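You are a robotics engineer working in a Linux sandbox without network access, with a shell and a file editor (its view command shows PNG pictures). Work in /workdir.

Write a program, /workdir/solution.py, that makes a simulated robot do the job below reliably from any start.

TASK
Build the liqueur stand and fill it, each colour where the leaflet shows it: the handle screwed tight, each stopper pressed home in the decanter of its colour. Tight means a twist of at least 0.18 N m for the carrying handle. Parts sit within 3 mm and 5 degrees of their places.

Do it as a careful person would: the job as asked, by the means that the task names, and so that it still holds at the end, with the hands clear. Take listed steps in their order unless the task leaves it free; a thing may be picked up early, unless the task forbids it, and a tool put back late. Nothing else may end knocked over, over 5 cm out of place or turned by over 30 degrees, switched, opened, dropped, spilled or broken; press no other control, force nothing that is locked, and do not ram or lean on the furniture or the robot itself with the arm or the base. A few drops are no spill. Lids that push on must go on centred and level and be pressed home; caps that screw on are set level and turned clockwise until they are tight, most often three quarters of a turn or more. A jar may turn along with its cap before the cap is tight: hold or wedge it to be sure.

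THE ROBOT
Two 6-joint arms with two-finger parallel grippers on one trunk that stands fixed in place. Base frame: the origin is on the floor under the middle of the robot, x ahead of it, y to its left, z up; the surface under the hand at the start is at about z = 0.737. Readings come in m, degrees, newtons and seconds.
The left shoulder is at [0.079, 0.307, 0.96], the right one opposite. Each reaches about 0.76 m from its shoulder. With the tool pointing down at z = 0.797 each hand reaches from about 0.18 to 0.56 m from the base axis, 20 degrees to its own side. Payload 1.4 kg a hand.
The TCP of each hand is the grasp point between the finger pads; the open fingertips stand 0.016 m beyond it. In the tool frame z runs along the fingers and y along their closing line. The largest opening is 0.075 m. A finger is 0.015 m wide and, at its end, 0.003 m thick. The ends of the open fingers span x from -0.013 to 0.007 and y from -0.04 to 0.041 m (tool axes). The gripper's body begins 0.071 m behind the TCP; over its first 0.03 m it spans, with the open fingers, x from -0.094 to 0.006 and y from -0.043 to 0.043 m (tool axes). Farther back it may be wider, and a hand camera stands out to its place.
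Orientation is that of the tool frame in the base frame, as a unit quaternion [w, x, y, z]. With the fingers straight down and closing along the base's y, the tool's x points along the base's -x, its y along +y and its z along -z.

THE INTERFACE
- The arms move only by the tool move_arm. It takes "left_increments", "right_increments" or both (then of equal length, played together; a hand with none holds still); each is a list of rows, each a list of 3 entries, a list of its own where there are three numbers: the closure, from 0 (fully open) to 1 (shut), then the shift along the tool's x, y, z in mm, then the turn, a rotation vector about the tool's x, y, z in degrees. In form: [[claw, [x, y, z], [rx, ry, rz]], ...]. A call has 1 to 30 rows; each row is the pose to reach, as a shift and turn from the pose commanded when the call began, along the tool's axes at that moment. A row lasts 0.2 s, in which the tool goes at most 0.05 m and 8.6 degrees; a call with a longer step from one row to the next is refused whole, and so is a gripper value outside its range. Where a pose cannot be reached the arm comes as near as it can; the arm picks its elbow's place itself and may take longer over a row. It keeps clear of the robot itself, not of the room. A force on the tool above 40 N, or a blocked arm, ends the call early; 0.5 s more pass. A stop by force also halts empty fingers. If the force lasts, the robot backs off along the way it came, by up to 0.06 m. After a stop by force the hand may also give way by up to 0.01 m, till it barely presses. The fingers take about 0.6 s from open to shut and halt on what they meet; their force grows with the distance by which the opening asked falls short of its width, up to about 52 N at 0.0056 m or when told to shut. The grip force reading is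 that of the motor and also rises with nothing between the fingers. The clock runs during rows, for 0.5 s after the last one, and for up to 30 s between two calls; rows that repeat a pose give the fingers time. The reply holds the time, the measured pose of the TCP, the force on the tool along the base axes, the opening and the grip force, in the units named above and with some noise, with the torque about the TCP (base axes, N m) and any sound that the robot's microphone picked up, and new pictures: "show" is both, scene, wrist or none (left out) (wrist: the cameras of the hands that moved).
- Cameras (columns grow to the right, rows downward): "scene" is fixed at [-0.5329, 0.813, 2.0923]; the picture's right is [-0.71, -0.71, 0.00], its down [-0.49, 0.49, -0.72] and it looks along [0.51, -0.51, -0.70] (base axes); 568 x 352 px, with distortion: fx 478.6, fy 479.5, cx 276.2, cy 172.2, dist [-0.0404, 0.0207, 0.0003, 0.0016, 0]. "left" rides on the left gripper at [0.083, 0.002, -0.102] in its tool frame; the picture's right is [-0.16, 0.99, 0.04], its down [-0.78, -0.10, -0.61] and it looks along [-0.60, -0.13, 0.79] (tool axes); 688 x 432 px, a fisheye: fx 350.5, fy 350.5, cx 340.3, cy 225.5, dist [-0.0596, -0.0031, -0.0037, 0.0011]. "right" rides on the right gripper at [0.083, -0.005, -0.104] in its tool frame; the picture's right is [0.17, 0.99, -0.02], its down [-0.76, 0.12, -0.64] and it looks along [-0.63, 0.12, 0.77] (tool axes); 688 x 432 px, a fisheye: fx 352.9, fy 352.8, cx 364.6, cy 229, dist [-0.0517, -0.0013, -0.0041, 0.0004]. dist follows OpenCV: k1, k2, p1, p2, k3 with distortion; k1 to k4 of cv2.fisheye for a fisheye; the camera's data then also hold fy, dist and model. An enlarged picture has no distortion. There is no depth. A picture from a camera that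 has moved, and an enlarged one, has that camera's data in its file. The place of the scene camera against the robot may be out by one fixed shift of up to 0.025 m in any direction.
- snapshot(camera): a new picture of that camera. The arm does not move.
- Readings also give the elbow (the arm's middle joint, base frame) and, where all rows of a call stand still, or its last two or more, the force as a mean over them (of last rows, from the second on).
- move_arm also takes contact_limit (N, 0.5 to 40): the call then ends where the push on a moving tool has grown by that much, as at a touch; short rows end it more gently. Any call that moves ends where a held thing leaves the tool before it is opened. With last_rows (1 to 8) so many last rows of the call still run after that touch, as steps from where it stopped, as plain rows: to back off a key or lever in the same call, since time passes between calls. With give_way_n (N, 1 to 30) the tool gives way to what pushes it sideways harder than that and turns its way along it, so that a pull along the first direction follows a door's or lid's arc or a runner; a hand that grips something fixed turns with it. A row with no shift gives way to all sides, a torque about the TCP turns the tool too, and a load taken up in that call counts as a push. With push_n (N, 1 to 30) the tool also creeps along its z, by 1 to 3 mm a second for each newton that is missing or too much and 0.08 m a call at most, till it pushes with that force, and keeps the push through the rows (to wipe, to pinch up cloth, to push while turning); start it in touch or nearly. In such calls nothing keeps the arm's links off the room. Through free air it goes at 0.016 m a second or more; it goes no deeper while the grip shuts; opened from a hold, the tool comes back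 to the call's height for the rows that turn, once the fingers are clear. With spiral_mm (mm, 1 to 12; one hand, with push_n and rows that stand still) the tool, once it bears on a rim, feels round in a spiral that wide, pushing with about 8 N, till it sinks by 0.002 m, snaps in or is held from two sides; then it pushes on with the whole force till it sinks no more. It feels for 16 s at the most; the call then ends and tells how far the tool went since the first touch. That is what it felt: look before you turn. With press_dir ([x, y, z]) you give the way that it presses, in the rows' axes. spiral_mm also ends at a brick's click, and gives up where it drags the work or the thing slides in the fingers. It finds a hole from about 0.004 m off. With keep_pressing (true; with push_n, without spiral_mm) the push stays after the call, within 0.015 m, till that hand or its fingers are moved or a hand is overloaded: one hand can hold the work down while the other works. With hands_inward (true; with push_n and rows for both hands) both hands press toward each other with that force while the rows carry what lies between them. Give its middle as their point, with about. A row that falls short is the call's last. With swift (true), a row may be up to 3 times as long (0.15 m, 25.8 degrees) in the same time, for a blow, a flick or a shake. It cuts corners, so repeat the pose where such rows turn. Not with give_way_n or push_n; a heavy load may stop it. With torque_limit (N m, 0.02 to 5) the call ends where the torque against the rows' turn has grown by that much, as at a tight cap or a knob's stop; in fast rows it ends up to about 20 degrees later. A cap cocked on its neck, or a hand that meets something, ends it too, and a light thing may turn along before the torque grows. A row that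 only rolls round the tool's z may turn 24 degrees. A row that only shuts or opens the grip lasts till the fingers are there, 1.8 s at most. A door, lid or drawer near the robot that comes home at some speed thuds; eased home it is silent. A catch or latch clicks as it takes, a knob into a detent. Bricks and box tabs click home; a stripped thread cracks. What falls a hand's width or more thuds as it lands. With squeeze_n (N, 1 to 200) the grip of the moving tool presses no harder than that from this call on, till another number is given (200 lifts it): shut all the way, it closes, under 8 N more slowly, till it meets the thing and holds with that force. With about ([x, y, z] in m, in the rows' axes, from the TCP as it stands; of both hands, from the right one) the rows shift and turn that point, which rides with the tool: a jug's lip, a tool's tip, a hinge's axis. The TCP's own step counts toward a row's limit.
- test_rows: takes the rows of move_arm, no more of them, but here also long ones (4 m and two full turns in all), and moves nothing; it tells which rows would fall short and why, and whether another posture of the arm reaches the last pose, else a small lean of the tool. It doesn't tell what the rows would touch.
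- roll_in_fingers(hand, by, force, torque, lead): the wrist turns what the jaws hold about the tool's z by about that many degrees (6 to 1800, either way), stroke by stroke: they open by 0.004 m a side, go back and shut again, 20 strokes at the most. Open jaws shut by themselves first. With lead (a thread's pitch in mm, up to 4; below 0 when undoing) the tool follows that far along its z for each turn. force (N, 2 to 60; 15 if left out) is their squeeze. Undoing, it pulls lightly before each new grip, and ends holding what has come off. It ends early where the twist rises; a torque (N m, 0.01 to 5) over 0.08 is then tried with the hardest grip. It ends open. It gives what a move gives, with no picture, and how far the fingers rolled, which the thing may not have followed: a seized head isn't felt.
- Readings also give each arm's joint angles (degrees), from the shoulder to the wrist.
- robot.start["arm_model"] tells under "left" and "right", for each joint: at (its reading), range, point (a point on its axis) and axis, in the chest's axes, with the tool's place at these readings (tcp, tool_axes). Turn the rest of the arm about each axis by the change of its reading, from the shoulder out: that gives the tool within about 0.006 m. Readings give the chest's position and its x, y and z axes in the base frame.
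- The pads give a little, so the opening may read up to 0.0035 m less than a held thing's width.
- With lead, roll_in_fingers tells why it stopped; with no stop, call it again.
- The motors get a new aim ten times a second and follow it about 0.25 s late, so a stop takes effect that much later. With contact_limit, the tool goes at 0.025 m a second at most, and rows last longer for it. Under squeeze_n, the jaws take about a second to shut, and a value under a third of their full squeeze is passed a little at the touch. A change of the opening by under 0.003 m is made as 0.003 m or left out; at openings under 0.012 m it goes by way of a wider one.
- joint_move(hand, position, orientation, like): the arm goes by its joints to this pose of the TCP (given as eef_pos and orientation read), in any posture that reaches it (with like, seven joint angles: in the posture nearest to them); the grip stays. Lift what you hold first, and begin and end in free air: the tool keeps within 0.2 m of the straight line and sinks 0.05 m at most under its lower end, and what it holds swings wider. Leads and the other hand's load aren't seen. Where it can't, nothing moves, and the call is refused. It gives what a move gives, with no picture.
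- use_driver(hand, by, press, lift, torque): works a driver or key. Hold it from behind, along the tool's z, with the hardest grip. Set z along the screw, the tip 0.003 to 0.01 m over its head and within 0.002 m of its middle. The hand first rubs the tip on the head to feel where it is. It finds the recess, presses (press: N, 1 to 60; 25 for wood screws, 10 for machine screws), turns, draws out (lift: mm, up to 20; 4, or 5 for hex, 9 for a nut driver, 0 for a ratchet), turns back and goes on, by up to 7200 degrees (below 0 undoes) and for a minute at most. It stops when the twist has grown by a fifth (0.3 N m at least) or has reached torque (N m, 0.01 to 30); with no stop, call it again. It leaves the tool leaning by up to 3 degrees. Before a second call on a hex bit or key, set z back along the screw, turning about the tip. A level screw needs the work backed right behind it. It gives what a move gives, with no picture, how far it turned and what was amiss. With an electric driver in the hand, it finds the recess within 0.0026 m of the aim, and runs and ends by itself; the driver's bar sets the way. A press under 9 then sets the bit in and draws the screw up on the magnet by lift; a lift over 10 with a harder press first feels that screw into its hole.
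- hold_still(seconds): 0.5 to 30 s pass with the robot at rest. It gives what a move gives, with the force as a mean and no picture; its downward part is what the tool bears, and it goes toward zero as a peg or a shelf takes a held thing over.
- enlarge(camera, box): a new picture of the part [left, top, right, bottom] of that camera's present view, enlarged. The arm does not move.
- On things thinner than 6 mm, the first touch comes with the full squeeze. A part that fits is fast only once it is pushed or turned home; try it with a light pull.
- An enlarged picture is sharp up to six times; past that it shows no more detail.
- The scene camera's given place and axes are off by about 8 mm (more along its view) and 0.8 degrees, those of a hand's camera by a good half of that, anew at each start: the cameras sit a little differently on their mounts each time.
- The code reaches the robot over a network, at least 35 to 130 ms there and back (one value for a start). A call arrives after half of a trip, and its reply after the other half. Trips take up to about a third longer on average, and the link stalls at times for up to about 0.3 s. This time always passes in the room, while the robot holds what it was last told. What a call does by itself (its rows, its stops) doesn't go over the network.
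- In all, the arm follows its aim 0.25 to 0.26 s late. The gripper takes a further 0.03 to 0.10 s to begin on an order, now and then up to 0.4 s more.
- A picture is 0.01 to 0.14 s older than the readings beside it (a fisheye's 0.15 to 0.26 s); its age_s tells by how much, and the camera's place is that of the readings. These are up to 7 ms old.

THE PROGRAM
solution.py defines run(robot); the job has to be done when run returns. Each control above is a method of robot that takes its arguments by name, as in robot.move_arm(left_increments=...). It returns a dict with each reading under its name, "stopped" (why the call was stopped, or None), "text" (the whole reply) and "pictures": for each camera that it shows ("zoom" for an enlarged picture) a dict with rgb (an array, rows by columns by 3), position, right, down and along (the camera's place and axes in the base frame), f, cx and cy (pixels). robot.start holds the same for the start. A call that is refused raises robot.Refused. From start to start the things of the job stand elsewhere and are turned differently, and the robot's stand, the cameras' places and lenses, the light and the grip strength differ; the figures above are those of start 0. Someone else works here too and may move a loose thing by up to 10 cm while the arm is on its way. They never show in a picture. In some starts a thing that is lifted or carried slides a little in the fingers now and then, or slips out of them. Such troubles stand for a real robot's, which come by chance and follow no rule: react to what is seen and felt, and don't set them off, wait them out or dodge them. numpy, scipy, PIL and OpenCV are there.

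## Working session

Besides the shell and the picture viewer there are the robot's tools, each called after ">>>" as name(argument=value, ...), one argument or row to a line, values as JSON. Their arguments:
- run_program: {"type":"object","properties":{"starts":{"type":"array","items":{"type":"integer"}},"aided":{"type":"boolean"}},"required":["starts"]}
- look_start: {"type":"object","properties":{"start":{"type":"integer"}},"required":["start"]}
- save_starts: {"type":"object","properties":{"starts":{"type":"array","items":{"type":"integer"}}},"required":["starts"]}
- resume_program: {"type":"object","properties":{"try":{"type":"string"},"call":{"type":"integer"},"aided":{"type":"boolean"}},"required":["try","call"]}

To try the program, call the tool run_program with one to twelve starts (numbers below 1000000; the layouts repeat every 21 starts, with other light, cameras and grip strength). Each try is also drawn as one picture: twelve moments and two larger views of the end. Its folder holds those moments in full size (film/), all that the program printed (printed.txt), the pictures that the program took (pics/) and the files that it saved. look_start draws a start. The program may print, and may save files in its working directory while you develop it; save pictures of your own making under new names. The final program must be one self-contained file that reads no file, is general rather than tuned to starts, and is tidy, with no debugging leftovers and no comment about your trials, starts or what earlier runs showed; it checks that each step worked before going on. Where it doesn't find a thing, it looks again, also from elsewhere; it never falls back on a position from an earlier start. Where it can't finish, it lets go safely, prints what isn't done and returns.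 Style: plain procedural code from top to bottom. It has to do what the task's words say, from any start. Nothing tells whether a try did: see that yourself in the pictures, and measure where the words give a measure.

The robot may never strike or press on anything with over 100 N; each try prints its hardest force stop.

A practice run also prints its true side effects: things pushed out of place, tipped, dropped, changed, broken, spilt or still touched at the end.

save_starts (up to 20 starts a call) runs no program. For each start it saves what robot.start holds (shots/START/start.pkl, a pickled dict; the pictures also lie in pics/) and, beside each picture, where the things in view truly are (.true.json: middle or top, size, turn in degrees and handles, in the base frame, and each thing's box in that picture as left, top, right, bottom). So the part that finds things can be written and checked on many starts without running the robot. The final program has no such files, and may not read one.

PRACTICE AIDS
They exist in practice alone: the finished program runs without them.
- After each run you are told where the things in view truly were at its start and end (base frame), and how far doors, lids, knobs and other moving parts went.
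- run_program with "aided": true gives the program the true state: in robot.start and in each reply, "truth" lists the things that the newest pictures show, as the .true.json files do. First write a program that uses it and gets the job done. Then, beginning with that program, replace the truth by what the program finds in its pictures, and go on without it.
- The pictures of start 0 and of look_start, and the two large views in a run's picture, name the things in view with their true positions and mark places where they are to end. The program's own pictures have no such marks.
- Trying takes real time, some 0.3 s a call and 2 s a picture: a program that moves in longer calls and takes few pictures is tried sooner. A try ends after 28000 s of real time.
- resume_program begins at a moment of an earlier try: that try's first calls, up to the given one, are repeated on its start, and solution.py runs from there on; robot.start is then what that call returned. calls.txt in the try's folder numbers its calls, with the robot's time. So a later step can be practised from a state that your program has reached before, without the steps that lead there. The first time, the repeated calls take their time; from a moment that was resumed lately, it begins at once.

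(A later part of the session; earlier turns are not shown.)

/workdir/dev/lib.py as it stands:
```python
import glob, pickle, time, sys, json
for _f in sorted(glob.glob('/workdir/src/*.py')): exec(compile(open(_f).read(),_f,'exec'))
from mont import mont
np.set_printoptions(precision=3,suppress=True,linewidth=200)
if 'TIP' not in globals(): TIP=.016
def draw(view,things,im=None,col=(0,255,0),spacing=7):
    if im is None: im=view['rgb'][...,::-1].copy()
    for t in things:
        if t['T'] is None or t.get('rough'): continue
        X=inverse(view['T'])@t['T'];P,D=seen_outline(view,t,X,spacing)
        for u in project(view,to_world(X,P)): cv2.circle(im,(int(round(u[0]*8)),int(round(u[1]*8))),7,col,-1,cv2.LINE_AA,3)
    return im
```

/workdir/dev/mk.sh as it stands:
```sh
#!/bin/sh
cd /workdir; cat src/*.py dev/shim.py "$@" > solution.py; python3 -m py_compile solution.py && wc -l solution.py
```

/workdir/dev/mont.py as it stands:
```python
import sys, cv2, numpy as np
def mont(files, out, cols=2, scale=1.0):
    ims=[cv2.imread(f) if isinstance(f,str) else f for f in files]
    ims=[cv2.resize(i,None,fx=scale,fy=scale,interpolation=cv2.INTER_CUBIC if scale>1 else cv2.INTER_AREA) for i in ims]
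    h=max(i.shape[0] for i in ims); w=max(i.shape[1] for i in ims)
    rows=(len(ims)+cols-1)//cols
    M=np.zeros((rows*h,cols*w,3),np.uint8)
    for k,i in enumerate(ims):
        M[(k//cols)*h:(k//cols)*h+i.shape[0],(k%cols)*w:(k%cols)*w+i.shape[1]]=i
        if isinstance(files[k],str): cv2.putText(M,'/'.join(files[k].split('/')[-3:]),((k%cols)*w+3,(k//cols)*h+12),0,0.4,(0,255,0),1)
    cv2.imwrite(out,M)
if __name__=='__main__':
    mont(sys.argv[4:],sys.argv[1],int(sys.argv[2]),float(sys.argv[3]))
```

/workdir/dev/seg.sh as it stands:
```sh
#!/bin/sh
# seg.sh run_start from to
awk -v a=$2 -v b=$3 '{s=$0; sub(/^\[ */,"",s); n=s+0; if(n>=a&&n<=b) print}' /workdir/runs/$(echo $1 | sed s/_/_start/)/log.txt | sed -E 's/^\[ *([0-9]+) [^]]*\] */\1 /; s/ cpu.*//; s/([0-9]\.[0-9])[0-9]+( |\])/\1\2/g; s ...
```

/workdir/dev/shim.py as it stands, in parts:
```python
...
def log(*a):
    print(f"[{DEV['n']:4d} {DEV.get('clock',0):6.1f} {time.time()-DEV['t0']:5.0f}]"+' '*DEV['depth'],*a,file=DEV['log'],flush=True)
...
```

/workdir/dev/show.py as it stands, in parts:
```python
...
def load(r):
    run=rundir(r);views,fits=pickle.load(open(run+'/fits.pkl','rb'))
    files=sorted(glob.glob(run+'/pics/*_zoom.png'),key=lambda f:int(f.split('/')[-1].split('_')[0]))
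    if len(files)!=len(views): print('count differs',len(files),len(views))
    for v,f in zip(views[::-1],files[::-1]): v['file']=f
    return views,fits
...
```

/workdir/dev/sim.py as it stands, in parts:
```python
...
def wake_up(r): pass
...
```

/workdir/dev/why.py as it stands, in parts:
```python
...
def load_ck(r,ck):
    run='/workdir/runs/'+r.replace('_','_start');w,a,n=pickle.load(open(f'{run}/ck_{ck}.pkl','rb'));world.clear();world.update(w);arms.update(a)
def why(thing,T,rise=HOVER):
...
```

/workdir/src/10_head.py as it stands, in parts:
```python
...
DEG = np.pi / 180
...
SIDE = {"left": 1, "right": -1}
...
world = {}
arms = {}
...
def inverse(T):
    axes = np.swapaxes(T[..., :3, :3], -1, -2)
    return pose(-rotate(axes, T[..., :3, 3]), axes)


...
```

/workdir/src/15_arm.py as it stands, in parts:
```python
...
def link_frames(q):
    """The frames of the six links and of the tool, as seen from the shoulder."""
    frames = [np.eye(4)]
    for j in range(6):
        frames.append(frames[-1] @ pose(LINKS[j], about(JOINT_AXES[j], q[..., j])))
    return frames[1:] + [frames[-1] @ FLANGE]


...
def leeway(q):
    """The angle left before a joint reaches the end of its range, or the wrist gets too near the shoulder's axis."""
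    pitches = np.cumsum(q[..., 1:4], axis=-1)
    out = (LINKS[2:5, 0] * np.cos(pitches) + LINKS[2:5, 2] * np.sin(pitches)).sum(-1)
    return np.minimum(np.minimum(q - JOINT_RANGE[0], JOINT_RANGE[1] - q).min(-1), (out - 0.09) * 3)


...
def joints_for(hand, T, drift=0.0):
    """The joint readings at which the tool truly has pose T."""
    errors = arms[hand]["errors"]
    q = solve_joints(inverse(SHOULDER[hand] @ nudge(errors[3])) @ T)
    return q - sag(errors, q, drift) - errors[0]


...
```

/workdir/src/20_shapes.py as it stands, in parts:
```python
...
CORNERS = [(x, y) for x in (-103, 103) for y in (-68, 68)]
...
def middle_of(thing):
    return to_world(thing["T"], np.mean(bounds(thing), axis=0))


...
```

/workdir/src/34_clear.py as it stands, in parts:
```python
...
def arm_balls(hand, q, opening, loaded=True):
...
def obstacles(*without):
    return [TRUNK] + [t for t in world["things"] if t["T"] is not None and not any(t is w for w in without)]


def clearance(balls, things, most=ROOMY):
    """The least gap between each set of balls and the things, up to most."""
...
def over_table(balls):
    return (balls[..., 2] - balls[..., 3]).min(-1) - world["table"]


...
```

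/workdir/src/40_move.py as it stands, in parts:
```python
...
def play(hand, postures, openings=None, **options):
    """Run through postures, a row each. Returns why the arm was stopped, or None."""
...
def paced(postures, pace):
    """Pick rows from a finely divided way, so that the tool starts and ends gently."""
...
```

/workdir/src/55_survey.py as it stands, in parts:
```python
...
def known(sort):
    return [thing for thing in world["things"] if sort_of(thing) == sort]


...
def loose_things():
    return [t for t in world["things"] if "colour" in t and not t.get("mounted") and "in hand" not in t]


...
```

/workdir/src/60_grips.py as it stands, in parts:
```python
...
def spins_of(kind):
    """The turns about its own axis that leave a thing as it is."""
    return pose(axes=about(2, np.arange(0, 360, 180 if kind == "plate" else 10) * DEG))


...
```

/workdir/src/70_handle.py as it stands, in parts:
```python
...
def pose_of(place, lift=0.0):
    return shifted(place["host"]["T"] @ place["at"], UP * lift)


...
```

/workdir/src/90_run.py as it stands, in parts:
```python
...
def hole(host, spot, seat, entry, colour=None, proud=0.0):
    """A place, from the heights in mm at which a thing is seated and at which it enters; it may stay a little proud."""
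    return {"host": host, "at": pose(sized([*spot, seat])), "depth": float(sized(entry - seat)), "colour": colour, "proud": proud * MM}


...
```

```bash
cd /workdir/dev; ls ../runs/025_start130/ck* ../runs/025_start133/ck* | tr '\n' ' '; cat > h1.py <<'E'
from why import *
load_ck('025_130',293)
for t in world['things']: print(t['kind'],t.get('mounted'),(middle_of(t)*1000).round(),end='; ')
p=[t for t in loose_things() if t['kind']=='pillar'][0];why(p,p['T'])
base=known('base')[0]
for c in CORNERS:
    h=hole(base,c,10.3,22.3)
    if pose_of(h)[0,3]<.55 and pose_of(h)[1,3]<0: why(p,pose_of(h),.034)
load_ck('025_130',308)
p=arms['left']['held'];print(p['in hand'],arms['left']['release'])
T=p['origin'];tools=T@spins_of('pillar')@inverse(p['in hand']);q=joints_for('left',tools);ok=leeway(q)>DEG
B=arm_balls('left',q[ok],np.full(ok.sum(),.028),False);print(ok.sum(),clearance(B,[dict(p,T=T)])*1000,clearance(B,obstacles(p))*1000,over_table(B)*1000)
E
python3 h1.py; python3 show.py a 2 .7 '025_133:n in (311,317)'
```

```text
../runs/025_start130/ck_154.pkl ../runs/025_start130/ck_174.pkl ../runs/025_start130/ck_220.pkl ../runs/025_start130/ck_270.pkl ../runs/025_start130/ck_293.pkl ../runs/025_start130/ck_298.pkl ../runs/025_start130/ck_308.pkl ../runs/025_start133/ck_137.pkl ../runs/025_start133/ck_205.pkl ../runs/025_start133/ck_233.pkl ../runs/025_start133/ck_263.pkl ../runs/025_start133/ck_300.pkl ../runs/025_start133/ck_318.pkl base True [591. -50. 779.]; leaflet None [903. -67. 894.]; glass None [ 499. -224.  773.]; glass None [ 437. -189.  773.]; handle None [ 757. -257.  761.]; stopper None [ 415. -125.  760.]; glass None [428.  25. 773.]; stopper None [432.  74. 759.]; pillar True [660.  48. 780.]; pillar True [ 653. -152.  780.]; pillar True [528.  53. 780.]; decanter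 None [ 530. -284.  803.]; decanter None [ 609. -351.  803.]; glass None [ 493. -378.  773.]; glass None [ 712. -493.  774.]; glass None [502. 259. 773.]; glass None [  31. -707.  774.]; pillar None [418. 440. 770.]; glass None [  37. -544.  761.]; stopper None [ -15. -480.  759.]; stopper None [   7. -475.  759.]; plate None [710. 300. 771.]; tipped rack None [418. 298. 764.]; rest None [710. 300. 757.]; left table ok 6242 reach 3599 best leeway 50.8 rise 3516 47.0 [tipped rack 3290] free 226 cost 0.6389937566179174
right table ok 6024 reach 0 best leeway -12.7 rise 0 -12.7  cost inf
left table ok 6840 reach 379 best leeway 53.3 rise 346 53.3 [trunk 3] [base 29] free 314 cost 0.3292405202181876
right table ok 6624 reach 2839 best leeway 59.2 rise 2734 57.8 [base 30] [glass 186] [stopper 12] [pillar 7] [decanter 461] [decanter 30] free 2233 cost 0.16873139799943676
[[-0.339 -0.717  0.609 -0.016]
 [-0.903  0.43   0.004 -0.   ]
 [-0.265 -0.549 -0.793  0.032]
 [ 0.     0.     0.     1.   ]] 0.027613247454038953
16 [5.601 5.601 5.601 5.601 5.6   5.575 5.59  5.597 5.621 5.638 5.626 5.615 5.615 5.614 5.614 5.614] [  1.856  -0.959  -3.599  -5.985  -8.043  -9.728 -10.946 -11.008 -21.263 -19.283 -19.051 -21.917 -14.363 -13.138 -12.63  -11.095] [18.429 18.437 18.454 18.478 18.511 18.546 18.59  18.639 19.029 19.033 19.027 19.009 18.984 18.952 18.912 18.867]
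2
```

View /workdir/v/a.png

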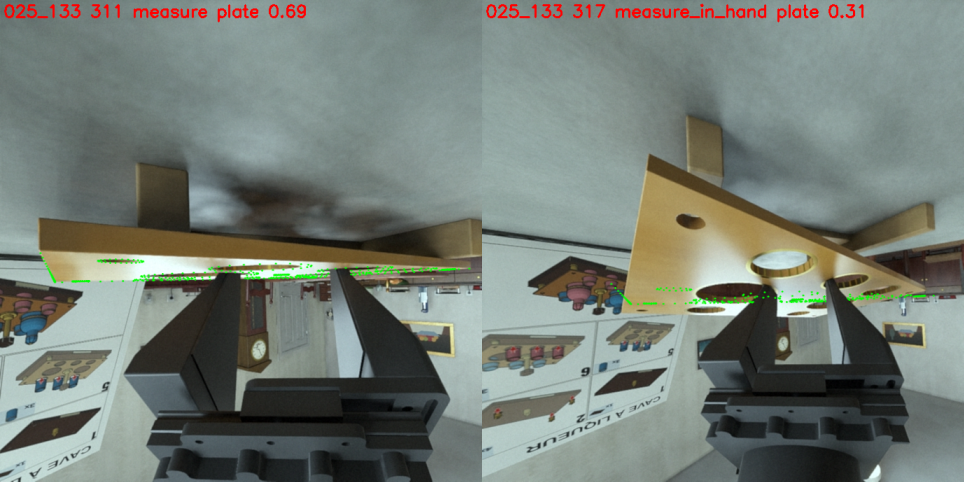

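```bash
cd /workdir/dev; ./seg.sh 025_143 476 532 | grep -E "glide|find_stand_again base 0.[5-9]" | cut -c1-140| head -24; python3 - <<'E'
from show import *
v,f=load('025_130')
print([(x['n'],x['kind'],round(x['match'],2)) for x in f if x['T'][0,3]<.1 and x['match']>.5 and x['kind']!='fingers'])
print([(x['n'],x['by'],round(x['match'],2),(x['T'][:3,3]*1000).round().tolist()) for x in f if x['kind']=='tipped rack' and x['match']>.45])
E
```

```text
482 glide l [0.4 2.1 -2.2] miss [-0.5 -1.8 1.6] [-0.1 0.0 0.0] F [4.5 -1.7 -1.1] [-0.0 -0.0 0.0] w 30.6 
483 glide l [0.5 1.8 -1.6] miss [-0.4 0.1 -0.1] [0.1 0.1 0.0] F [2.5 -1.7 0.4] [0.0 0.0 0.0] w 30.6 
484 glide l [0.4 -0.1 -36.8] miss [0.4 1.1 1.1] [0.0 0.0 0.1] F [-0.3 -0.7 2.] [0. 0.0 0.0] w 30.6 
486 glide l [-1.7 -3.6 -4.3] miss [1.8 2.8 -0.1] [-0.0 -0.4 0.0] F [-3.6 2.3 0.8] [0.0 0.0 0.0] w 30.6 
487 glide l [-1.8 -2.8 0.1] miss [0.5 0.6 0.0] [0.0 -0.1 -0.0] F [-4.6 2.7 1.7] [0. -0.0 0.0] w 30.6 
488 glide l [-0.5 -0.6 -0.0] miss [-0.6 -1.1 -0.0] [-0.0 -0.1 -0.1] F [-5.4 2.8 1.5] [-0.0 -0.0 -0.0] w 30.6 
489 glide l [0.6 1.1 0.0] miss [-0.1 -1.8 0.4] [0.0 -0.0 -0.2] F [-4.1 2.8 0.4] [0. -0.0 0.0] w 30.6 
490 glide l [0.1 1.8 -0.4] miss [-1.0 -1.0 -1.1] [0.1 0.2 -0.2] F [-0.8 0.7 -0.6] [-0.0 -0.0 0.0] w 30.6 
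492 glide l [-38.6 -0.4 0.4] miss [3.9 0.6 -0.3] [-0.0 -0.3 -0.0] F [-1.1 2.7 0.4] [0.0 -0.0 -0.0] w 16.3 
494 glide l [0.0 -0.2 40.] miss [-1.3 -0.0 -2.9] [0.0 0.2 -0.1] F [8.5 -5.9 -3.1] [-0.0 -0.0 -0.0] w 30.3 
502 glide l [-0.0 0.4 -4.6] miss [-0.0 0.3 -1.5] [-0.1 -0.0 0.1] F [3.3 -1.3 -0.5] [-0.0 0.0 -0.0] w 30.3 
503 glide l [0.0 -0.3 -35.4] miss [0.6 0.3 1.6] [-0.0 -0.2 -0.0] F [-4. 2.1 1.] [0.0 0.0 0.0] w 30.3 
505 glide l [0.2 1.2 -4.8] miss [0.2 -0.8 -0.0] [0.1 0.0 -0.1] F [-0.8 0. 0.5] [0.0 0.0 -0.0] w 30.3 
506 glide l [-0.2 0.8 0.0] miss [-0.1 -0.7 -0.3] [0.1 0.0 -0.1] F [0.8 0.1 1.2] [-0.0 -0.0 0.0] w 30.3 
507 glide l [0.1 0.7 0.3] miss [-1.3 -0.5 -1.4] [0.3 0.2 -0.2] F [4. -2.6 -0.3] [0.0 0.0 -0.0] w 30.3 
508 glide l [1.3 0.5 1.4] miss [-0.9 -0.2 -1.3] [-0.1 -0.0 -0.3] F [0.2 -1.3 -0.9] [0.0 -0.0 0.] w 30.3 
509 glide l [0.9 0.2 1.3] miss [0.1 -0.5 0.4] [-0.2 -0.0 -0.0] F [-3.4 1.1 -0.5] [0. 0. -0.0] w 30.3 
511 glide l [-6.1 -2.5 0.5] miss [1.6 1.7 -0.1] [0.1 -0.3 -1.1] F [5.7 -3.2 0.6] [0.0 0.0 -0.1] w 16.3 
513 glide l [-0.0 -0.1 40.] miss [0.6 -1.2 -0.6] [-0.1 0.1 0.1] F [-1.5 1. -1.2] [-0.0 -0.0 0.0] w 30.2 
519 glide l [-1. -0.2 -2.7] miss [-0.0 0.3 -0.0] [-0.1 -0. 0.3] F [-8.7 3.7 -0.1] [0. -0.0 -0.0] w 30.2 
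520 glide l [0.0 -0.3 -36.9] miss [0.0 0.3 1.7] [-0.1 -0.0 0.0] F [-0.2 0. 1.3] [0.0 0.0 0.0] w 30.2 
522 glide l [-0.0 -0.3 -4.8] miss [-0.3 1.1 0.4] [-0.1 -0.0 0.0] F [-0.8 0. 2.5] [-0.0 0.0 -0.0] w 30.2 
523 glide l [0.3 -1.1 -0.4] miss [0.4 -0.7 -0.2] [-0.1 -0. -0.0] F [-4.6 2.3 0.8] [-0.0 -0.0 -0.0] w 30.2 
524 glide l [-0.4 0.7 0.2] miss [-0.5 -0.3 -1.4] [-0.0 0.1 -0.0] F [5.2 -1.9 -0.9] [0.0 0.0 -0.0] w 30.2 
[(98, 'glass', 0.55), (98, 'glass', 0.61), (98, 'glass', 0.53), (98, 'glass', 0.54), (98, 'glass', 0.52), (99, 'glass', 0.56), (127, 'decanter', 0.53), (127, 'decanter', 0.55), (127, 'glass', 0.58), (127, 'glass', 0.66), (127, 'glass', 0.53), (128, 'glass', 0.63), (128, 'glass', 0.54), (127, 'stopper', 0.51), (127, 'stopper', 0.51), (127, 'stopper', 0.5), (129, 'stopper', 0.6), (129, 'stopper', 0.55), (129, 'stopper', 0.55), (130, 'stopper', 0.6), (130, 'stopper', 0.59), (130, 'stopper', 0.57)]
[(65, 'discover', 0.58, [422.0, 265.0, 745.0]), (65, 'discover', 0.58, [422.0, 265.0, 745.0]), (66, 'discover', 0.58, [422.0, 266.0, 745.0]), (66, 'discover', 0.57, [422.0, 266.0, 746.0]), (80, 'discover', 0.51, [358.0, -371.0, 746.0]), (81, 'discover', 0.51, [358.0, -371.0, 746.0]), (84, 'discover', 0.47, [633.0, 497.0, 746.0]), (88, 'discover', 0.51, [351.0, -219.0, 746.0]), (88, 'discover', 0.63, [346.0, -117.0, 746.0]), (89, 'discover', 0.51, [346.0, -117.0, 746.0]), (89, 'discover', 0.49, [351.0, -218.0, 746.0]), (127, 'discover', 0.46, [362.0, -416.0, 746.0]), (140, 'discover', 0.46, [349.0, -172.0, 748.0]), (143, 'discover', 0.53, [343.0, -227.0, 747.0]), (143, 'discover', 0.52, [345.0, -244.0, 746.0]), (144, 'discover', 0.54, [344.0, -226.0, 747.0]), (144, 'discover', 0.52, [345.0, -244.0, 746.0]), (151, 'discover', 0.55, [422.0, 266.0, 748.0]), (151, 'discover',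 0.67, [418.0, 297.0, 745.0]), (154, 'discover', 0.74, [418.0, 298.0, 740.0]), (154, 'discover', 0.51, [422.0, 266.0, 748.0]), (223, 'scan', 0.71, [422.0, 295.0, 744.0])]
```

```bash
cd /workdir/dev; python3 show.py a 3 .55 '025_130:n in (66,99,128,130,154,144)'; ./seg.sh 025_143 91 207 | grep -E "glide|lead_in|(stand|in_hand) .* 0.[5-9]" | tail -n +8 | head -32 | sed -E 's/\] \[[^]]*\] F/] F/; s/\] \[[^]]*\] w.*/]/'
```

```text
6
105 > lead_in left dict
108 in_hand pillar 0.75/224 d [-0.0 0.3 0.3] [-0.2 0.1 57.3] foot [713.1 115.4 45.5]
109 stand base 0.67/364 d [0.2 -0.3 -0.2] [-0.0 0. 57.3] foot [639.3 27.7 -0.2]
109 stand base 0.68/363 d [3.9 -1.8 -0.2] [-0.0 0. 57.3] foot [639.3 27.7 -0.2]
109 stand base 0.66/363 d [-3.5 1.2 -0.1] [-0.0 0.0 57.3] foot [639.2 27.8 -0.1]
110 glide l [0.7 0.8 -20.8] miss [-0.9 -0.6 0.4] F [-5.8 1. 1.2]
111 glide l [0.9 0.6 -0.4] miss [-0.4 -0.4 0.1] F [-8.7 3. -0.3]
112 in_hand pillar 0.74/222 d [0.1 -0.4 -0.2] [0.1 0.0 57.3] foot [713.4 115.4 24.5]
112 stand base 0.71/193 d [1.4 -0.4 0.2] [-0.1 0.0 57.3] foot [640.8 27.2 0.0]
112 stand base 0.72/202 d [3.6 -1.4 0.7] [-0.0 -0.0 57.3] foot [639.2 27.7 0.5]
112 stand base 0.72/193 d [-1.7 0.8 0.0] [-0.2 0.0 57.3] foot [641.4 27.0 -0.1]
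113 glide l [2.2 0.3 -1.3] miss [1.1 -1.3 1.1] F [-0.2 -0.7 1.2]
114 glide l [-1.1 1.3 -1.1] miss [0.3 -0.5 -1.1] F [2.3 -1.6 -0.6]
115 glide l [-0.3 0.5 1.1] miss [0.9 1.4 0.0] F [-4.7 2.1 0.]
116 in_hand pillar 0.74/223 d [-0.0 -0.0 0.1] [0.0 -0.2 57.3] foot [716.5 117.4 23.3]
116 stand base 0.69/201 d [-0.7 -0.3 -0.2] [-0.1 0.0 57.3] foot [640.7 26.7 -0.3]
116 stand base 0.71/201 d [1.9 -1.4 0.0] [-0.0 0.0 57.3] foot [639.6 27.0 -0.0]
116 stand base 0.69/201 d [-3.9 0.9 -0.3] [-0.2 0.0 57.3] foot [641.3 26.5 -0.6]
117 glide l [-2.3 -1.7 -0.0] miss [0.5 1.9 -2.1] F [8.2 -2.2 -2.]
118 glide l [-0.5 -1.9 2.1] miss [-0.6 0.3 -0.1] F [5.2 -1.3 -1.1]
119 glide l [0.6 -0.3 0.1] miss [-1.0 -0.6 -1.1] F [4.8 -1.9 -1.8]
120 in_hand pillar 0.70/223 d [-0.0 0.2 -0.1] [-0.0 -0.0 57.3] foot [713.1 115.1 22.0]
120 stand base 0.72/147 d [2.6 0.8 0.0] [-0.2 0.0 57.3] foot [642.4 27.8 0.0]
120 stand base 0.71/156 d [4.5 -0.2 0.4] [-0.1 -0.0 57.3] foot [640.6 28.3 0.4]
120 stand base 0.73/147 d [-0.3 2.1 -0.0] [-0.2 0.0 57.3] foot [643.2 27.6 -0.1]
121 glide l [4.2 1.4 1.2] miss [0.1 -3.8 3.0] F [-13.8 3.7 1.8]
122 glide l [-0.1 3.8 -3.0] miss [-0.5 0.1 -0.1] F [3.3 -1.3 -0.3]
123 glide l [0.5 -0.1 0.1] miss [-0.1 0.8 -0.5] F [-5.5 0.9 1.]
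124 in_hand pillar 0.76/223 d [-0.0 -0.4 0.3] [0.1 0.0 57.3] foot [717.1 116.9 23.0]
124 stand base 0.70/200 d [-2.2 -0.8 -0.2] [-0.2 0.0 57.3] foot [641.0 26.7 -0.4]
124 stand base 0.71/202 d [0.6 -2.0 -0.] [-0.1 0.0 57.3] foot [640.2 27.0 -0.1]
124 stand base 0.67/200 d [-5.3 0.3 -0.4] [-0.2 0.0 57.3] foot [641.7 26.5 -0.6]
```

View /workdir/v/a.png

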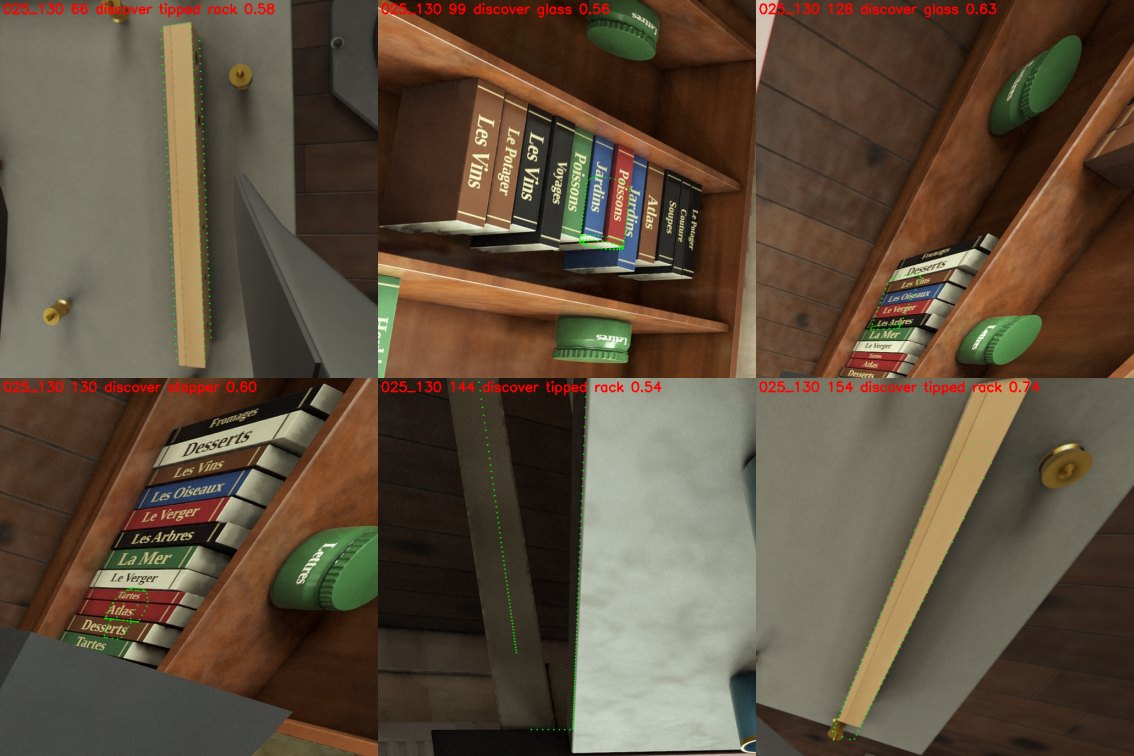

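```bash
cd /workdir/dev; ./seg.sh 025_143 125 260 | grep -E "glide|lead_in|in_hand" | sed -E 's/\] \[[^]]*\] F/] F/; s/\] \[[^]]*\] w.*/]/; s/glide l //; s/in_hand pillar.*\] \[/ /; s/miss //' | awk 'NR<=30 || NR>100' | paste - - | cut -c1-150;  python3 show.py a 3 .6 '025_143:n in (128,132,244,248,252,260)'
```

```text
125 [-2.5 -1.2 0.2] [0.8 1.9 -1.5] F [3.4 -1.2 -0.8]	126 [-0.8 -1.9 1.5] [-0.4 0.6 -0.4] F [5.9 -1. -1.5]
127 [0.4 -0.6 0.4] [-0.4 0.6 -0.4] F [4.9 -1.3 -2.1]	128  0.2 -0.1 57.3] foot [714.2 116.6 22.4]
129 [0.9 -1.6 0.9] [0.1 -0.8 1.5] F [-5. 1.9 -0.6]	130 [-0.1 0.8 -1.5] [0.0 -0.8 1.0] F [-5.8 1.3 1.]
131 [-0.0 0.8 -1.0] [-0.6 -1.0 -0.4] F [2.6 -0.7 0.1]	132 [0.6 1.0 -10.1] [4.5 -1.5 6.7] F [-0.1 -0.1 3.8]
133 [-6.1 3.0 -1.8] [3.9 -0.5 2.9] F [6.8 -2.5 -0.9]	134 [-3.9 0.5 -7.8] [3.9 -0.4 6.6] F [0.2 0. 3.2]
135 [-2.0 -4.1 -1.8] [2.8 2.4 2.7] F [-8. 2. 2.2]	136 [-2.8 -2.4 -7.5] [4.1 0.1 6.9] F [-6. 2.2 4.3]
137 [-2.1 6. -1.8] [3.1 -4.2 3.6] F [3.5 -1.4 -3.5]	138 [-3.1 4.2 -8.7] [3.5 -2.0 6.5] F [-4.6 1.5 3.1]
139 [0.0 0.1 23.4] [-0.7 -0.0 -2.4] F [7.6 -1.4 -1.8]	141  0.1 0.1 57.3] foot [715. 116.4 41.8]
143 [-1.3 -1.0 -16.1] [0.7 -0.2 3.8] F [-0.2 0.4 1.]	144 [-0.7 0.2 -3.8] [0.1 0.2 0.3] F [0.3 -0.3 0.4]
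145  0.1 0.0 57.3] foot [713.9 115.2 26.1]	146 [1.0 0.5 -3.0] [-0.0 -0.9 0.4] F [-7. 1.4 -0.1]
147 [0.0 0.9 -0.4] [-0.3 -0.2 -0.9] F [3. -0.3 0.5]	148 [0.3 0.2 0.9] [-1.3 0.1 -2.5] F [5.4 -1.3 -2.3]
149  -0.0 -0.0 57.3] foot [713.8 116.1 20.2]	150 [2.8 -0.5 3.2] [0.5 -0.5 3.2] F [-6.5 1.9 1.9]
151 [-0.5 0.5 -3.2] [0.8 -0.6 0.2] F [-8.3 1.8 0.8]	152 [-0.8 0.6 -0.2] [-0.3 -0.2 -2.1] F [5.4 -1.3 -1.4]
153  0.2 -0.2 57.2] foot [716.2 115.4 21.6]	154 [-0.5 0.0 -9.4] [4.9 -0.9 7.4] F [-7.1 1.5 3.9]
155 [-6.5 2.4 -1.8] [4.4 -2.3 3.3] F [6.2 -1.4 -0.6]	156 [-4.4 2.3 -8.9] [4.6 -2.1 7.5] F [-0.1 -0.4 2.9]
238 [-0.2 -0.8 2.0] [-0.2 1.5 -0.9] F [6.9 -2.6 -0.7]	239 [0.2 -1.5 0.9] [-0.1 1.6 -1.0] F [3.9 -0.3 -2.1]
240  0.0 -0.0 57.3] foot [711.5 118.6 22.9]	241 [0.5 -2.5 1.8] [0.4 0.6 1.3] F [3.9 -1.2 -1.1]
242 [-0.4 -0.6 -1.3] [-0.1 -0.7 -0.1] F [4.6 -0.8 -1.7]	243 [0.1 0.7 0.1] [-0.0 -0.9 0.6] F [12.2 -3.5 -4.2]
244  -0.2 -0.1 57.2] foot [711.6 115.2 24.9]	245 [-0.8 1.3 -0.8] [0.5 -1.2 1.2] F [-4.9 1.8 0.6]
246 [-0.5 1.2 -1.2] [0.6 0.3 0.7] F [-2.4 -0.4 1.4]	247 [-0.6 -0.3 -0.7] [-1.1 0.8 -2.2] F [5.6 -1.4 -2.1]
248  0.3 -0.0 57.2] foot [709.6 117.3 22.4]	249 [1.7 0.5 2.2] [-1.2 -0.5 -0.8] F [-4.8 0.8 -0.5]
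250 [1.2 0.5 0.8] [1.1 -0.8 2.7] F [-12.1 3.7 1.5]	251 [-1.1 0.8 -2.7] [0.2 0.7 0.0] F [0.9 -0.3 0.1]
252  0.1 0.1 57.3] foot [711.7 118.5 24.9]	253 [-0.7 -1.3 -0.6] [0.8 2. 0.4] F [0.7 -0.3 0.6]
254 [-0.8 -2. -0.4] [-0.7 0.8 -1.5] F [6. -1.7 -1.3]	255 [0.7 -0.8 1.5] [0.8 -0.6 1.0] F [-5.2 2.3 0.8]
256 [-0.8 0.6 -11.5] [1.5 -0.6 2.1] F [-3.3 0.3 0.6]	257 [-1.5 0.6 -7.4] [1.6 -0.7 1.9] F [-6.9 1.6 1.]
257 < lead_in True	259 [0. 0.0 40.] [2.0 -0.6 1.3] F [10.5 -2.9 -2.2]
5
```

View /workdir/v/a.png

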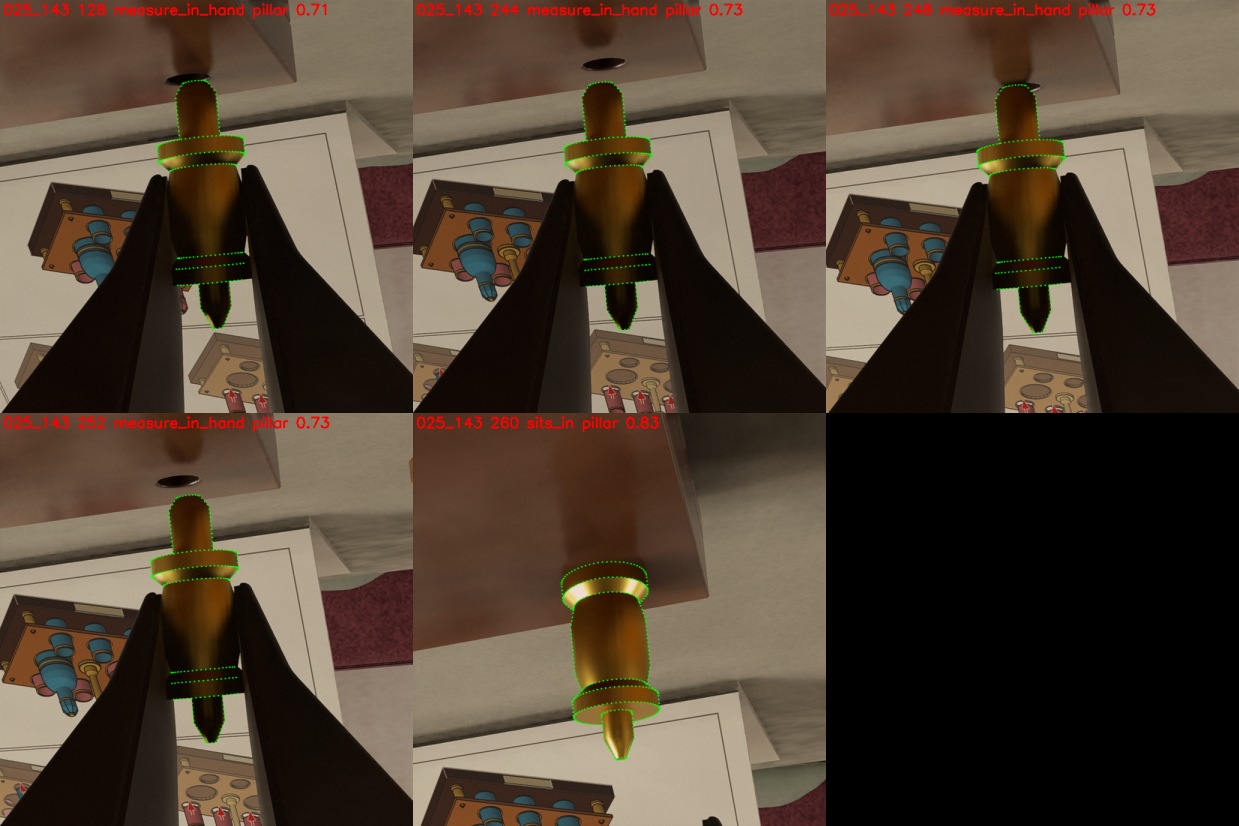

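```bash
cd /workdir/dev; cat > x9.py <<'E'
def main(robot):
    wake_up(robot);rng=np.random.default_rng(1);out=[]
    for hand in SIDE:
        for q0 in DEG*np.array([[-10*SIDE[hand],15,10,55,0,0],[-20*SIDE[hand],48,-35,25,20,30]]):
            play(hand,paced(np.linspace(arms[hand]['aim'],q0,60),1))
            for i in range(60):
                a=arms[hand]['aim'];step=rng.normal(size=6)*DEG*rng.choice([.1,.2,.4,1,2.5])+.15*(q0-a)
                q=arms[hand]['q'];play(hand,paced(np.linspace(a,a+step,30),.4))
                q1=arms[hand]['q']
                if i%6==0: play(hand,[arms[hand]['aim']]*3)
                out.append((hand,q0,a,q,arms[hand]['aim'],q1,arms[hand]['q']))
        play(hand,paced(np.linspace(arms[hand]['aim'],DEG*np.array([38*SIDE[hand],-22,8,72,0,0]),60),1))
    pickle.dump(out,open('fr.pkl','wb'))
E
./mk.sh dev/x9.py
```

```text
2341 solution.py
```

>>> run_program(
  starts=[143,126],
  aided=true,
)

```text
start 143: the program ran to its end; ended at 380 s after 286 calls; force stops 0; side effects: none; picture: runs/026_start143/film.png
truly, at the start (base frame, m): liqueur stand base middle [0.639, 0.03, 0.764], turned -97.0 degrees; brass pillar middle [0.453, 0.327, 0.756], turned 146.0 degrees; brass pillar middle [0.462, 0.134, 0.756], turned 107.0 degrees; brass pillar middle [0.531, 0.141, 0.756], turned -17.0 degrees; brass pillar middle [0.485, 0.01, 0.756], turned 177.0 degrees; gallery plate middle [0.693, 0.285, 0.756], turned -107.0 degrees; opaline glass middle [0.447, 0.087, 0.759], turned 73.0 degrees; opaline glass middle [0.458, -0.088, 0.759], turned -107.0 degrees; opaline glass middle [0.403, -0.183, 0.759], turned -59.0 degrees; opaline glass middle [0.481, -0.037, 0.759], turned -77.0 degrees; opaline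 glass middle [0.666, -0.247, 0.759], turned 53.0 degrees; opaline glass middle [0.565, -0.156, 0.759], turned 82.0 degrees; opaline decanter middle [0.747, -0.408, 0.788], turned -9.0 degrees; opaline decanter middle [0.672, -0.16, 0.788], turned 133.0 degrees; carrying handle middle [0.535, -0.365, 0.748], turned -35.0 degrees; stopper middle [0.469, 0.39, 0.744], turned -119.0 degrees
truly, at the end (base frame, m): liqueur stand base middle [0.639, 0.03, 0.764], turned -97.0 degrees; brass pillar middle [0.453, 0.327, 0.756], turned 146.0 degrees; brass pillar middle [0.462, 0.134, 0.756], turned 107.0 degrees; brass pillar middle [0.531, 0.141, 0.756], turned -17.0 degrees; brass pillar middle [0.485, 0.01, 0.756], turned 177.0 degrees; gallery plate middle [0.693, 0.285, 0.756], turned -107.0 degrees; opaline glass middle [0.447, 0.087, 0.759], turned 73.0 degrees; opaline glass middle [0.458, -0.088, 0.759], turned -107.0 degrees; opaline glass middle [0.403, -0.183, 0.759], turned -59.0 degrees; opaline glass middle [0.481, -0.037, 0.759], turned -77.0 degrees; opaline glass middle [0.666, -0.247, 0.759], turned 53.0 degrees; opaline glass middle [0.565, -0.156, 0.759], turned 82.0 degrees; opaline decanter middle [0.747, -0.408, 0.788], turned -9.0 degrees; opaline decanter middle [0.672, -0.16, 0.788], turned 133.0 degrees; carrying handle middle [0.535, -0.365, 0.748], turned -35.0 degrees; stopper middle [0.469, 0.39, 0.744], turned -119.0 degrees

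start 126: the program ran to its end; ended at 376 s after 286 calls; force stops 0; side effects: none; picture: runs/026_start126/film.png
truly, at the start (base frame, m): liqueur stand base middle [0.467, -0.036, 0.771], turned -89.0 degrees; brass pillar middle [0.402, 0.407, 0.761], turned -72.0 degrees; brass pillar middle [0.289, 0.084, 0.761], turned 51.0 degrees; brass pillar middle [0.328, 0.021, 0.761], turned -171.0 degrees; brass pillar middle [0.307, -0.105, 0.761], turned -133.0 degrees; gallery plate middle [0.509, 0.263, 0.76], turned 103.0 degrees; opaline glass middle [0.408, -0.342, 0.765], turned 113.0 degrees; opaline glass middle [0.365, -0.295, 0.765], turned 34.0 degrees; opaline glass middle [0.621, -0.451, 0.765], turned -155.0 degrees; opaline glass middle [0.332, -0.371, 0.765], turned -56.0 degrees; opaline glass middle [0.614, -0.141, 0.765], turned 146.0 degrees; opaline glass middle [0.32, -0.063, 0.765], turned -49.0 degrees; opaline decanter middle [0.699, -0.434, 0.796], turned 141.0 degrees; opaline decanter middle [0.598, -0.034, 0.796], turned 175.0 degrees; carrying handle middle [0.571, -0.555, 0.753], turned -87.0 degrees; stopper middle [0.283, 0.41, 0.75], turned -74.0 degrees
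truly, at the end (base frame, m): liqueur stand base middle [0.467, -0.036, 0.771], turned -89.0 degrees; brass pillar middle [0.402, 0.407, 0.761], turned -72.0 degrees; brass pillar middle [0.289, 0.084, 0.761], turned 51.0 degrees; brass pillar middle [0.328, 0.021, 0.761], turned -171.0 degrees; brass pillar middle [0.307, -0.105, 0.761], turned -133.0 degrees; gallery plate middle [0.509, 0.263, 0.76], turned 103.0 degrees; opaline glass middle [0.408, -0.342, 0.765], turned 113.0 degrees; opaline glass middle [0.365, -0.295, 0.765], turned 34.0 degrees; opaline glass middle [0.621, -0.451, 0.765], turned -155.0 degrees; opaline glass middle [0.332, -0.371, 0.765], turned -56.0 degrees; opaline glass middle [0.614, -0.141, 0.765], turned 146.0 degrees; opaline glass middle [0.32, -0.063, 0.765], turned -49.0 degrees; opaline decanter middle [0.699, -0.434, 0.796], turned 141.0 degrees; opaline decanter middle [0.598, -0.034, 0.796], turned 175.0 degrees; carrying handle middle [0.571, -0.555, 0.753], turned -87.0 degrees; stopper middle [0.283, 0.41, 0.75], turned -74.0 degrees
```

```bash
cd /workdir/dev; cat > h3.py <<'E'
from lib import *
im=np.full((4*170,6*190,3),255,np.uint8)
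for r,(s,h) in enumerate(itertools.product((143,126),SIDE)):
    D=[d for d in pickle.load(open(f'../runs/026_start{s}/fr.pkl','rb')) if d[0]==h]
    a0,q0,a1,q1,q2=(np.degrees([d[k] for d in D]) for k in range(2,7))
    print(s,h,'creep',np.abs(q2-q1)[::6].max(0))
    for j in range(6):
        ox,oy=j*190+95,r*170+85;sc=(150 if j<3 else 80)
        cv2.line(im,(ox-90,oy),(ox+90,oy),(180,)*3);cv2.line(im,(ox,oy-80),(ox,oy+80),(180,)*3)
        for i in range(len(D)):
            cv2.circle(im,(int(ox+np.clip((a1-q0)[i,j]*60,-90,90)),int(oy-np.clip((a1-q1)[i,j]*sc,-82,82))),2,(0,0,255) if i<60 else (255,0,0),-1)
cv2.imwrite('../v/a.png',im)
E
python3 h3.py
```

```text
143 left creep [0.015 0.17  0.41  0.405 0.05  0.084]
143 right creep [0.045 0.143 0.364 0.416 0.121 0.053]
126 left creep [0.038 0.08  0.196 0.231 0.111 0.129]
126 right creep [0.039 0.032 0.091 0.077 0.121 0.113]
```

View /workdir/v/a.png

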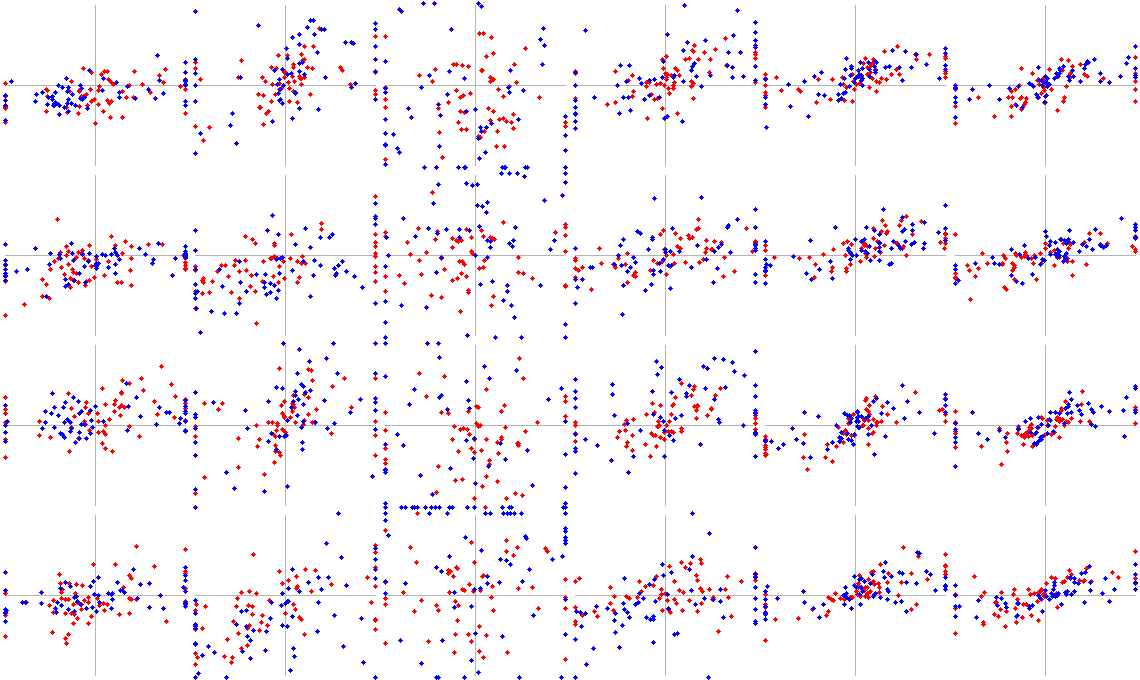

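```bash
cd /workdir/dev; cat > h3.py <<'E'
from lib import *
np.set_printoptions(precision=1)
for s,h in ((143,'left'),(126,'right')):
    D=[d for d in pickle.load(open(f'../runs/026_start{s}/fr.pkl','rb')) if d[0]==h]
    a0,q0,a1,q1,q2=(link_frames(np.array([d[k] for d in D]))[-1][:,:3,3]*1000 for k in range(2,7))
    for sl in(slice(0,60),slice(60,120)):
        print(s,h,'mean',(q1-a1)[sl].mean(0),'sd',(q1-a1)[sl].std(0),'after hold',(q2-a1)[sl][::6].mean(0),(q2-a1)[sl][::6].std(0))
    if s==143:
      for i in range(60,85): print((a1-a0)[i],(q1-a1)[i],(q2-a1)[i] if i%6==0 else '')
E
python3 h3.py
```

```text
143 left mean [-0.   0.1 -0.2] sd [0.5 0.6 0.7] after hold [ 0.1  0.3 -0.2] [0.3 0.4 0.8]
143 left mean [-0.1  0.4 -0.4] sd [0.6 0.6 1.2] after hold [-0.1  0.4 -0.6] [0.4 0.6 1.2]
[  5.6  13.4 -18.8] [-0.4 -0.9  1.3] [-0.4 -0.9  1.3]
[ 1.4 -1.9  9.7] [-0.6  0.3 -2.4] 
[-3.8 59.4 28.8] [-1.6 -0.6 -2. ] 
[  0.5 -16.2  -2.7] [-0.8 -0.2 -0.2] 
[-1.9  1.5 -1.9] [-0.1 -0.4 -1. ] 
[-0.1 -6.2 -3.8] [ 0.1 -0.1  0.8] 
[ -7.6   7.2 -41.6] [0.5 0.5 1. ] [0.5 0.5 1. ]
[ 4.4 -7.5  7.9] [-0.9  1.6 -2.1] 
[ 0.2 -5.1 -1. ] [0.3 1.7 1.1] 
[ 1.3 -2.5  1.8] [-0.8  0.8 -1.6] 
[-0.3 -5.8  1.9] [-0.4 -0.2 -1.5] 
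[ 3.4 11.6 -2.4] [-0.8 -0.8  0.7] 
[-0.  -7.8  2.7] [-0.8  1.1 -1.8] [-0.8  1.1 -1.8]
[ -4.    7.6 -11.6] [1.  0.5 0.8] 
[-0.3 -6.2  2.7] [1.  0.3 0.7] 
[ 1.6 -5.8 11.1] [ 0.7  0.6 -1.5] 
[ 5.  -4.2  8.3] [-0.  -0.3 -1.9] 
[ 8.4 19.7 27.3] [ 1.4 -0.6  0.5] 
[ 0.2 -5.5 -4.5] [ 0.3  0.2 -0.1] [0.3 0.2 0. ]
[-3.7 -9.6 -4. ] [ 0.3  0.6 -0.4] 
[-1.3 -3.8 -1.2] [-0.8  1.1 -2.2] 
[-0.1 -3.8  1.9] [0.  0.8 0.6] 
[-0.1  0.5  1. ] [-0.3  0.4 -1.9] 
[-0.1 -4.  -6.8] [0.2 1.2 0.6] 
[-1.8 -3.2  0.5] [ 0.3  1.5 -1. ] [-0.   1.5 -1.8]
126 right mean [ 0.1  0.  -0.5] sd [0.6 0.5 0.7] after hold [ 0.1 -0.1 -0.8] [0.6 0.4 0.7]
126 right mean [ 0.2  0.1 -0.8] sd [0.8 0.8 1.2] after hold [-0.1  0.3 -1.5] [0.8 0.6 1. ]
```

```bash
cd /workdir/dev; cat > st.py <<'E'
# per lead_in: looks / glides after the last look of each round
import sys,re,glob
for r in sys.argv[1:]:
  for d in sorted(glob.glob('/workdir/runs/'+(r.replace('_','_start') if '_' in r else r+'_*'))):
    out=[];on=False
    for l in open(d+'/log.txt'):
        m=re.search(r'MOVE (\w+) \S+ \w+ (\w+)',l)
        if m: kind=m[1][:2]+('T' if m[2]=='table' else '')
        n=int(l[1:5]) if l[0]=='[' else 0
        if '> lead_in' in l: on=True;s='';last=0
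        elif '< lead_in' in l:
            on=False;runs=[len(x) for x in re.findall('g+',s)]
            out.append(f"{kind}{s.count('L')}:"+','.join(str(x) for x in [x for x in runs[:-1] if x>3]+runs[-1:])+('' if 'True' in l else f'!@{n}'))
        elif on and 'in_hand' in l and n!=last: s+='L';last=n
        elif on and ' glide ' in l: s+='g'
    print(d[-3:],' '.join(out))
E
python3 st.py 025
```

```text
126 pi6:2 pi3:2 pi4:2 pi3:2 pl6:6 ha5:2 gl6:10 gl2:3 gl3:3 gl2:3 gl5:3 gl3:3 de2:3 de6:6 st4:2 st6:5 st3:2
127 pi6:7 pi6:2 pi6:5 pi3:2 pl5:3 haT1:3 ha6:4 gl6:6 gl2:3 gl3:3 gl3:3 gl4:3 gl2:3 de0:!@662 de1:3 de4:5 de3:3 stT1:3 st6:4 st3:2
128 pi4:4 pi4:2 pi2:2 pi9:8,10 pl6:6 ha5:2 gl3:3 gl2:3 gl6:4 gl3:3 gl6:6 gl3:3 de6:4 de6:3 st2:2 stT1:2 st6:2
130 glT1:3 pi6:11 pi6:7 pi2:2 piT0:!@307 piT0:!@307 piT0:!@307 piT0:!@307 piT0:!@307 piT0:!@307 piT0:!@307 piT0:!@307 piT0:!@307 piT0:!@308 piT0:!@308 piT0:!@308 piT0:!@308
133 pi10:8,2 pi3:2 pi4:2 pi5:2 pl0:!@317 pl0:!@317 pl0:!@317 pl0:!@317 pl0:!@317 pl0:!@317 pl0:!@317 pl0:!@317 pl0:!@317 pl0:!@318 pl0:!@318 pl0:!@318 pl0:!@318
137 pi6:4 pi9:11,2 pi2:2 pi3:2 pl9:12,3 ha4:2 gl6:3 gl6:3 gl5:3 gl4:3 gl3:3 gl3:3 de4:3 de2:3 st6:8 stT1:3 st3:2
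139 pi6:2 pi2:2 pi4:2 pi2:2 pl6:5 ha2:2 gl2:3 gl2:3 gl4:3 gl2:3 gl3:3 gl3:3 de3:3 de4:3 st4:3 st2:3
143 pi16:11,14,20!@207 pi1:2 pi6:5 pi15:11,14,21 pi6:5 pi6:5 pl9:8,3 ha5:2 gl1:1!@800 gl1:3
```

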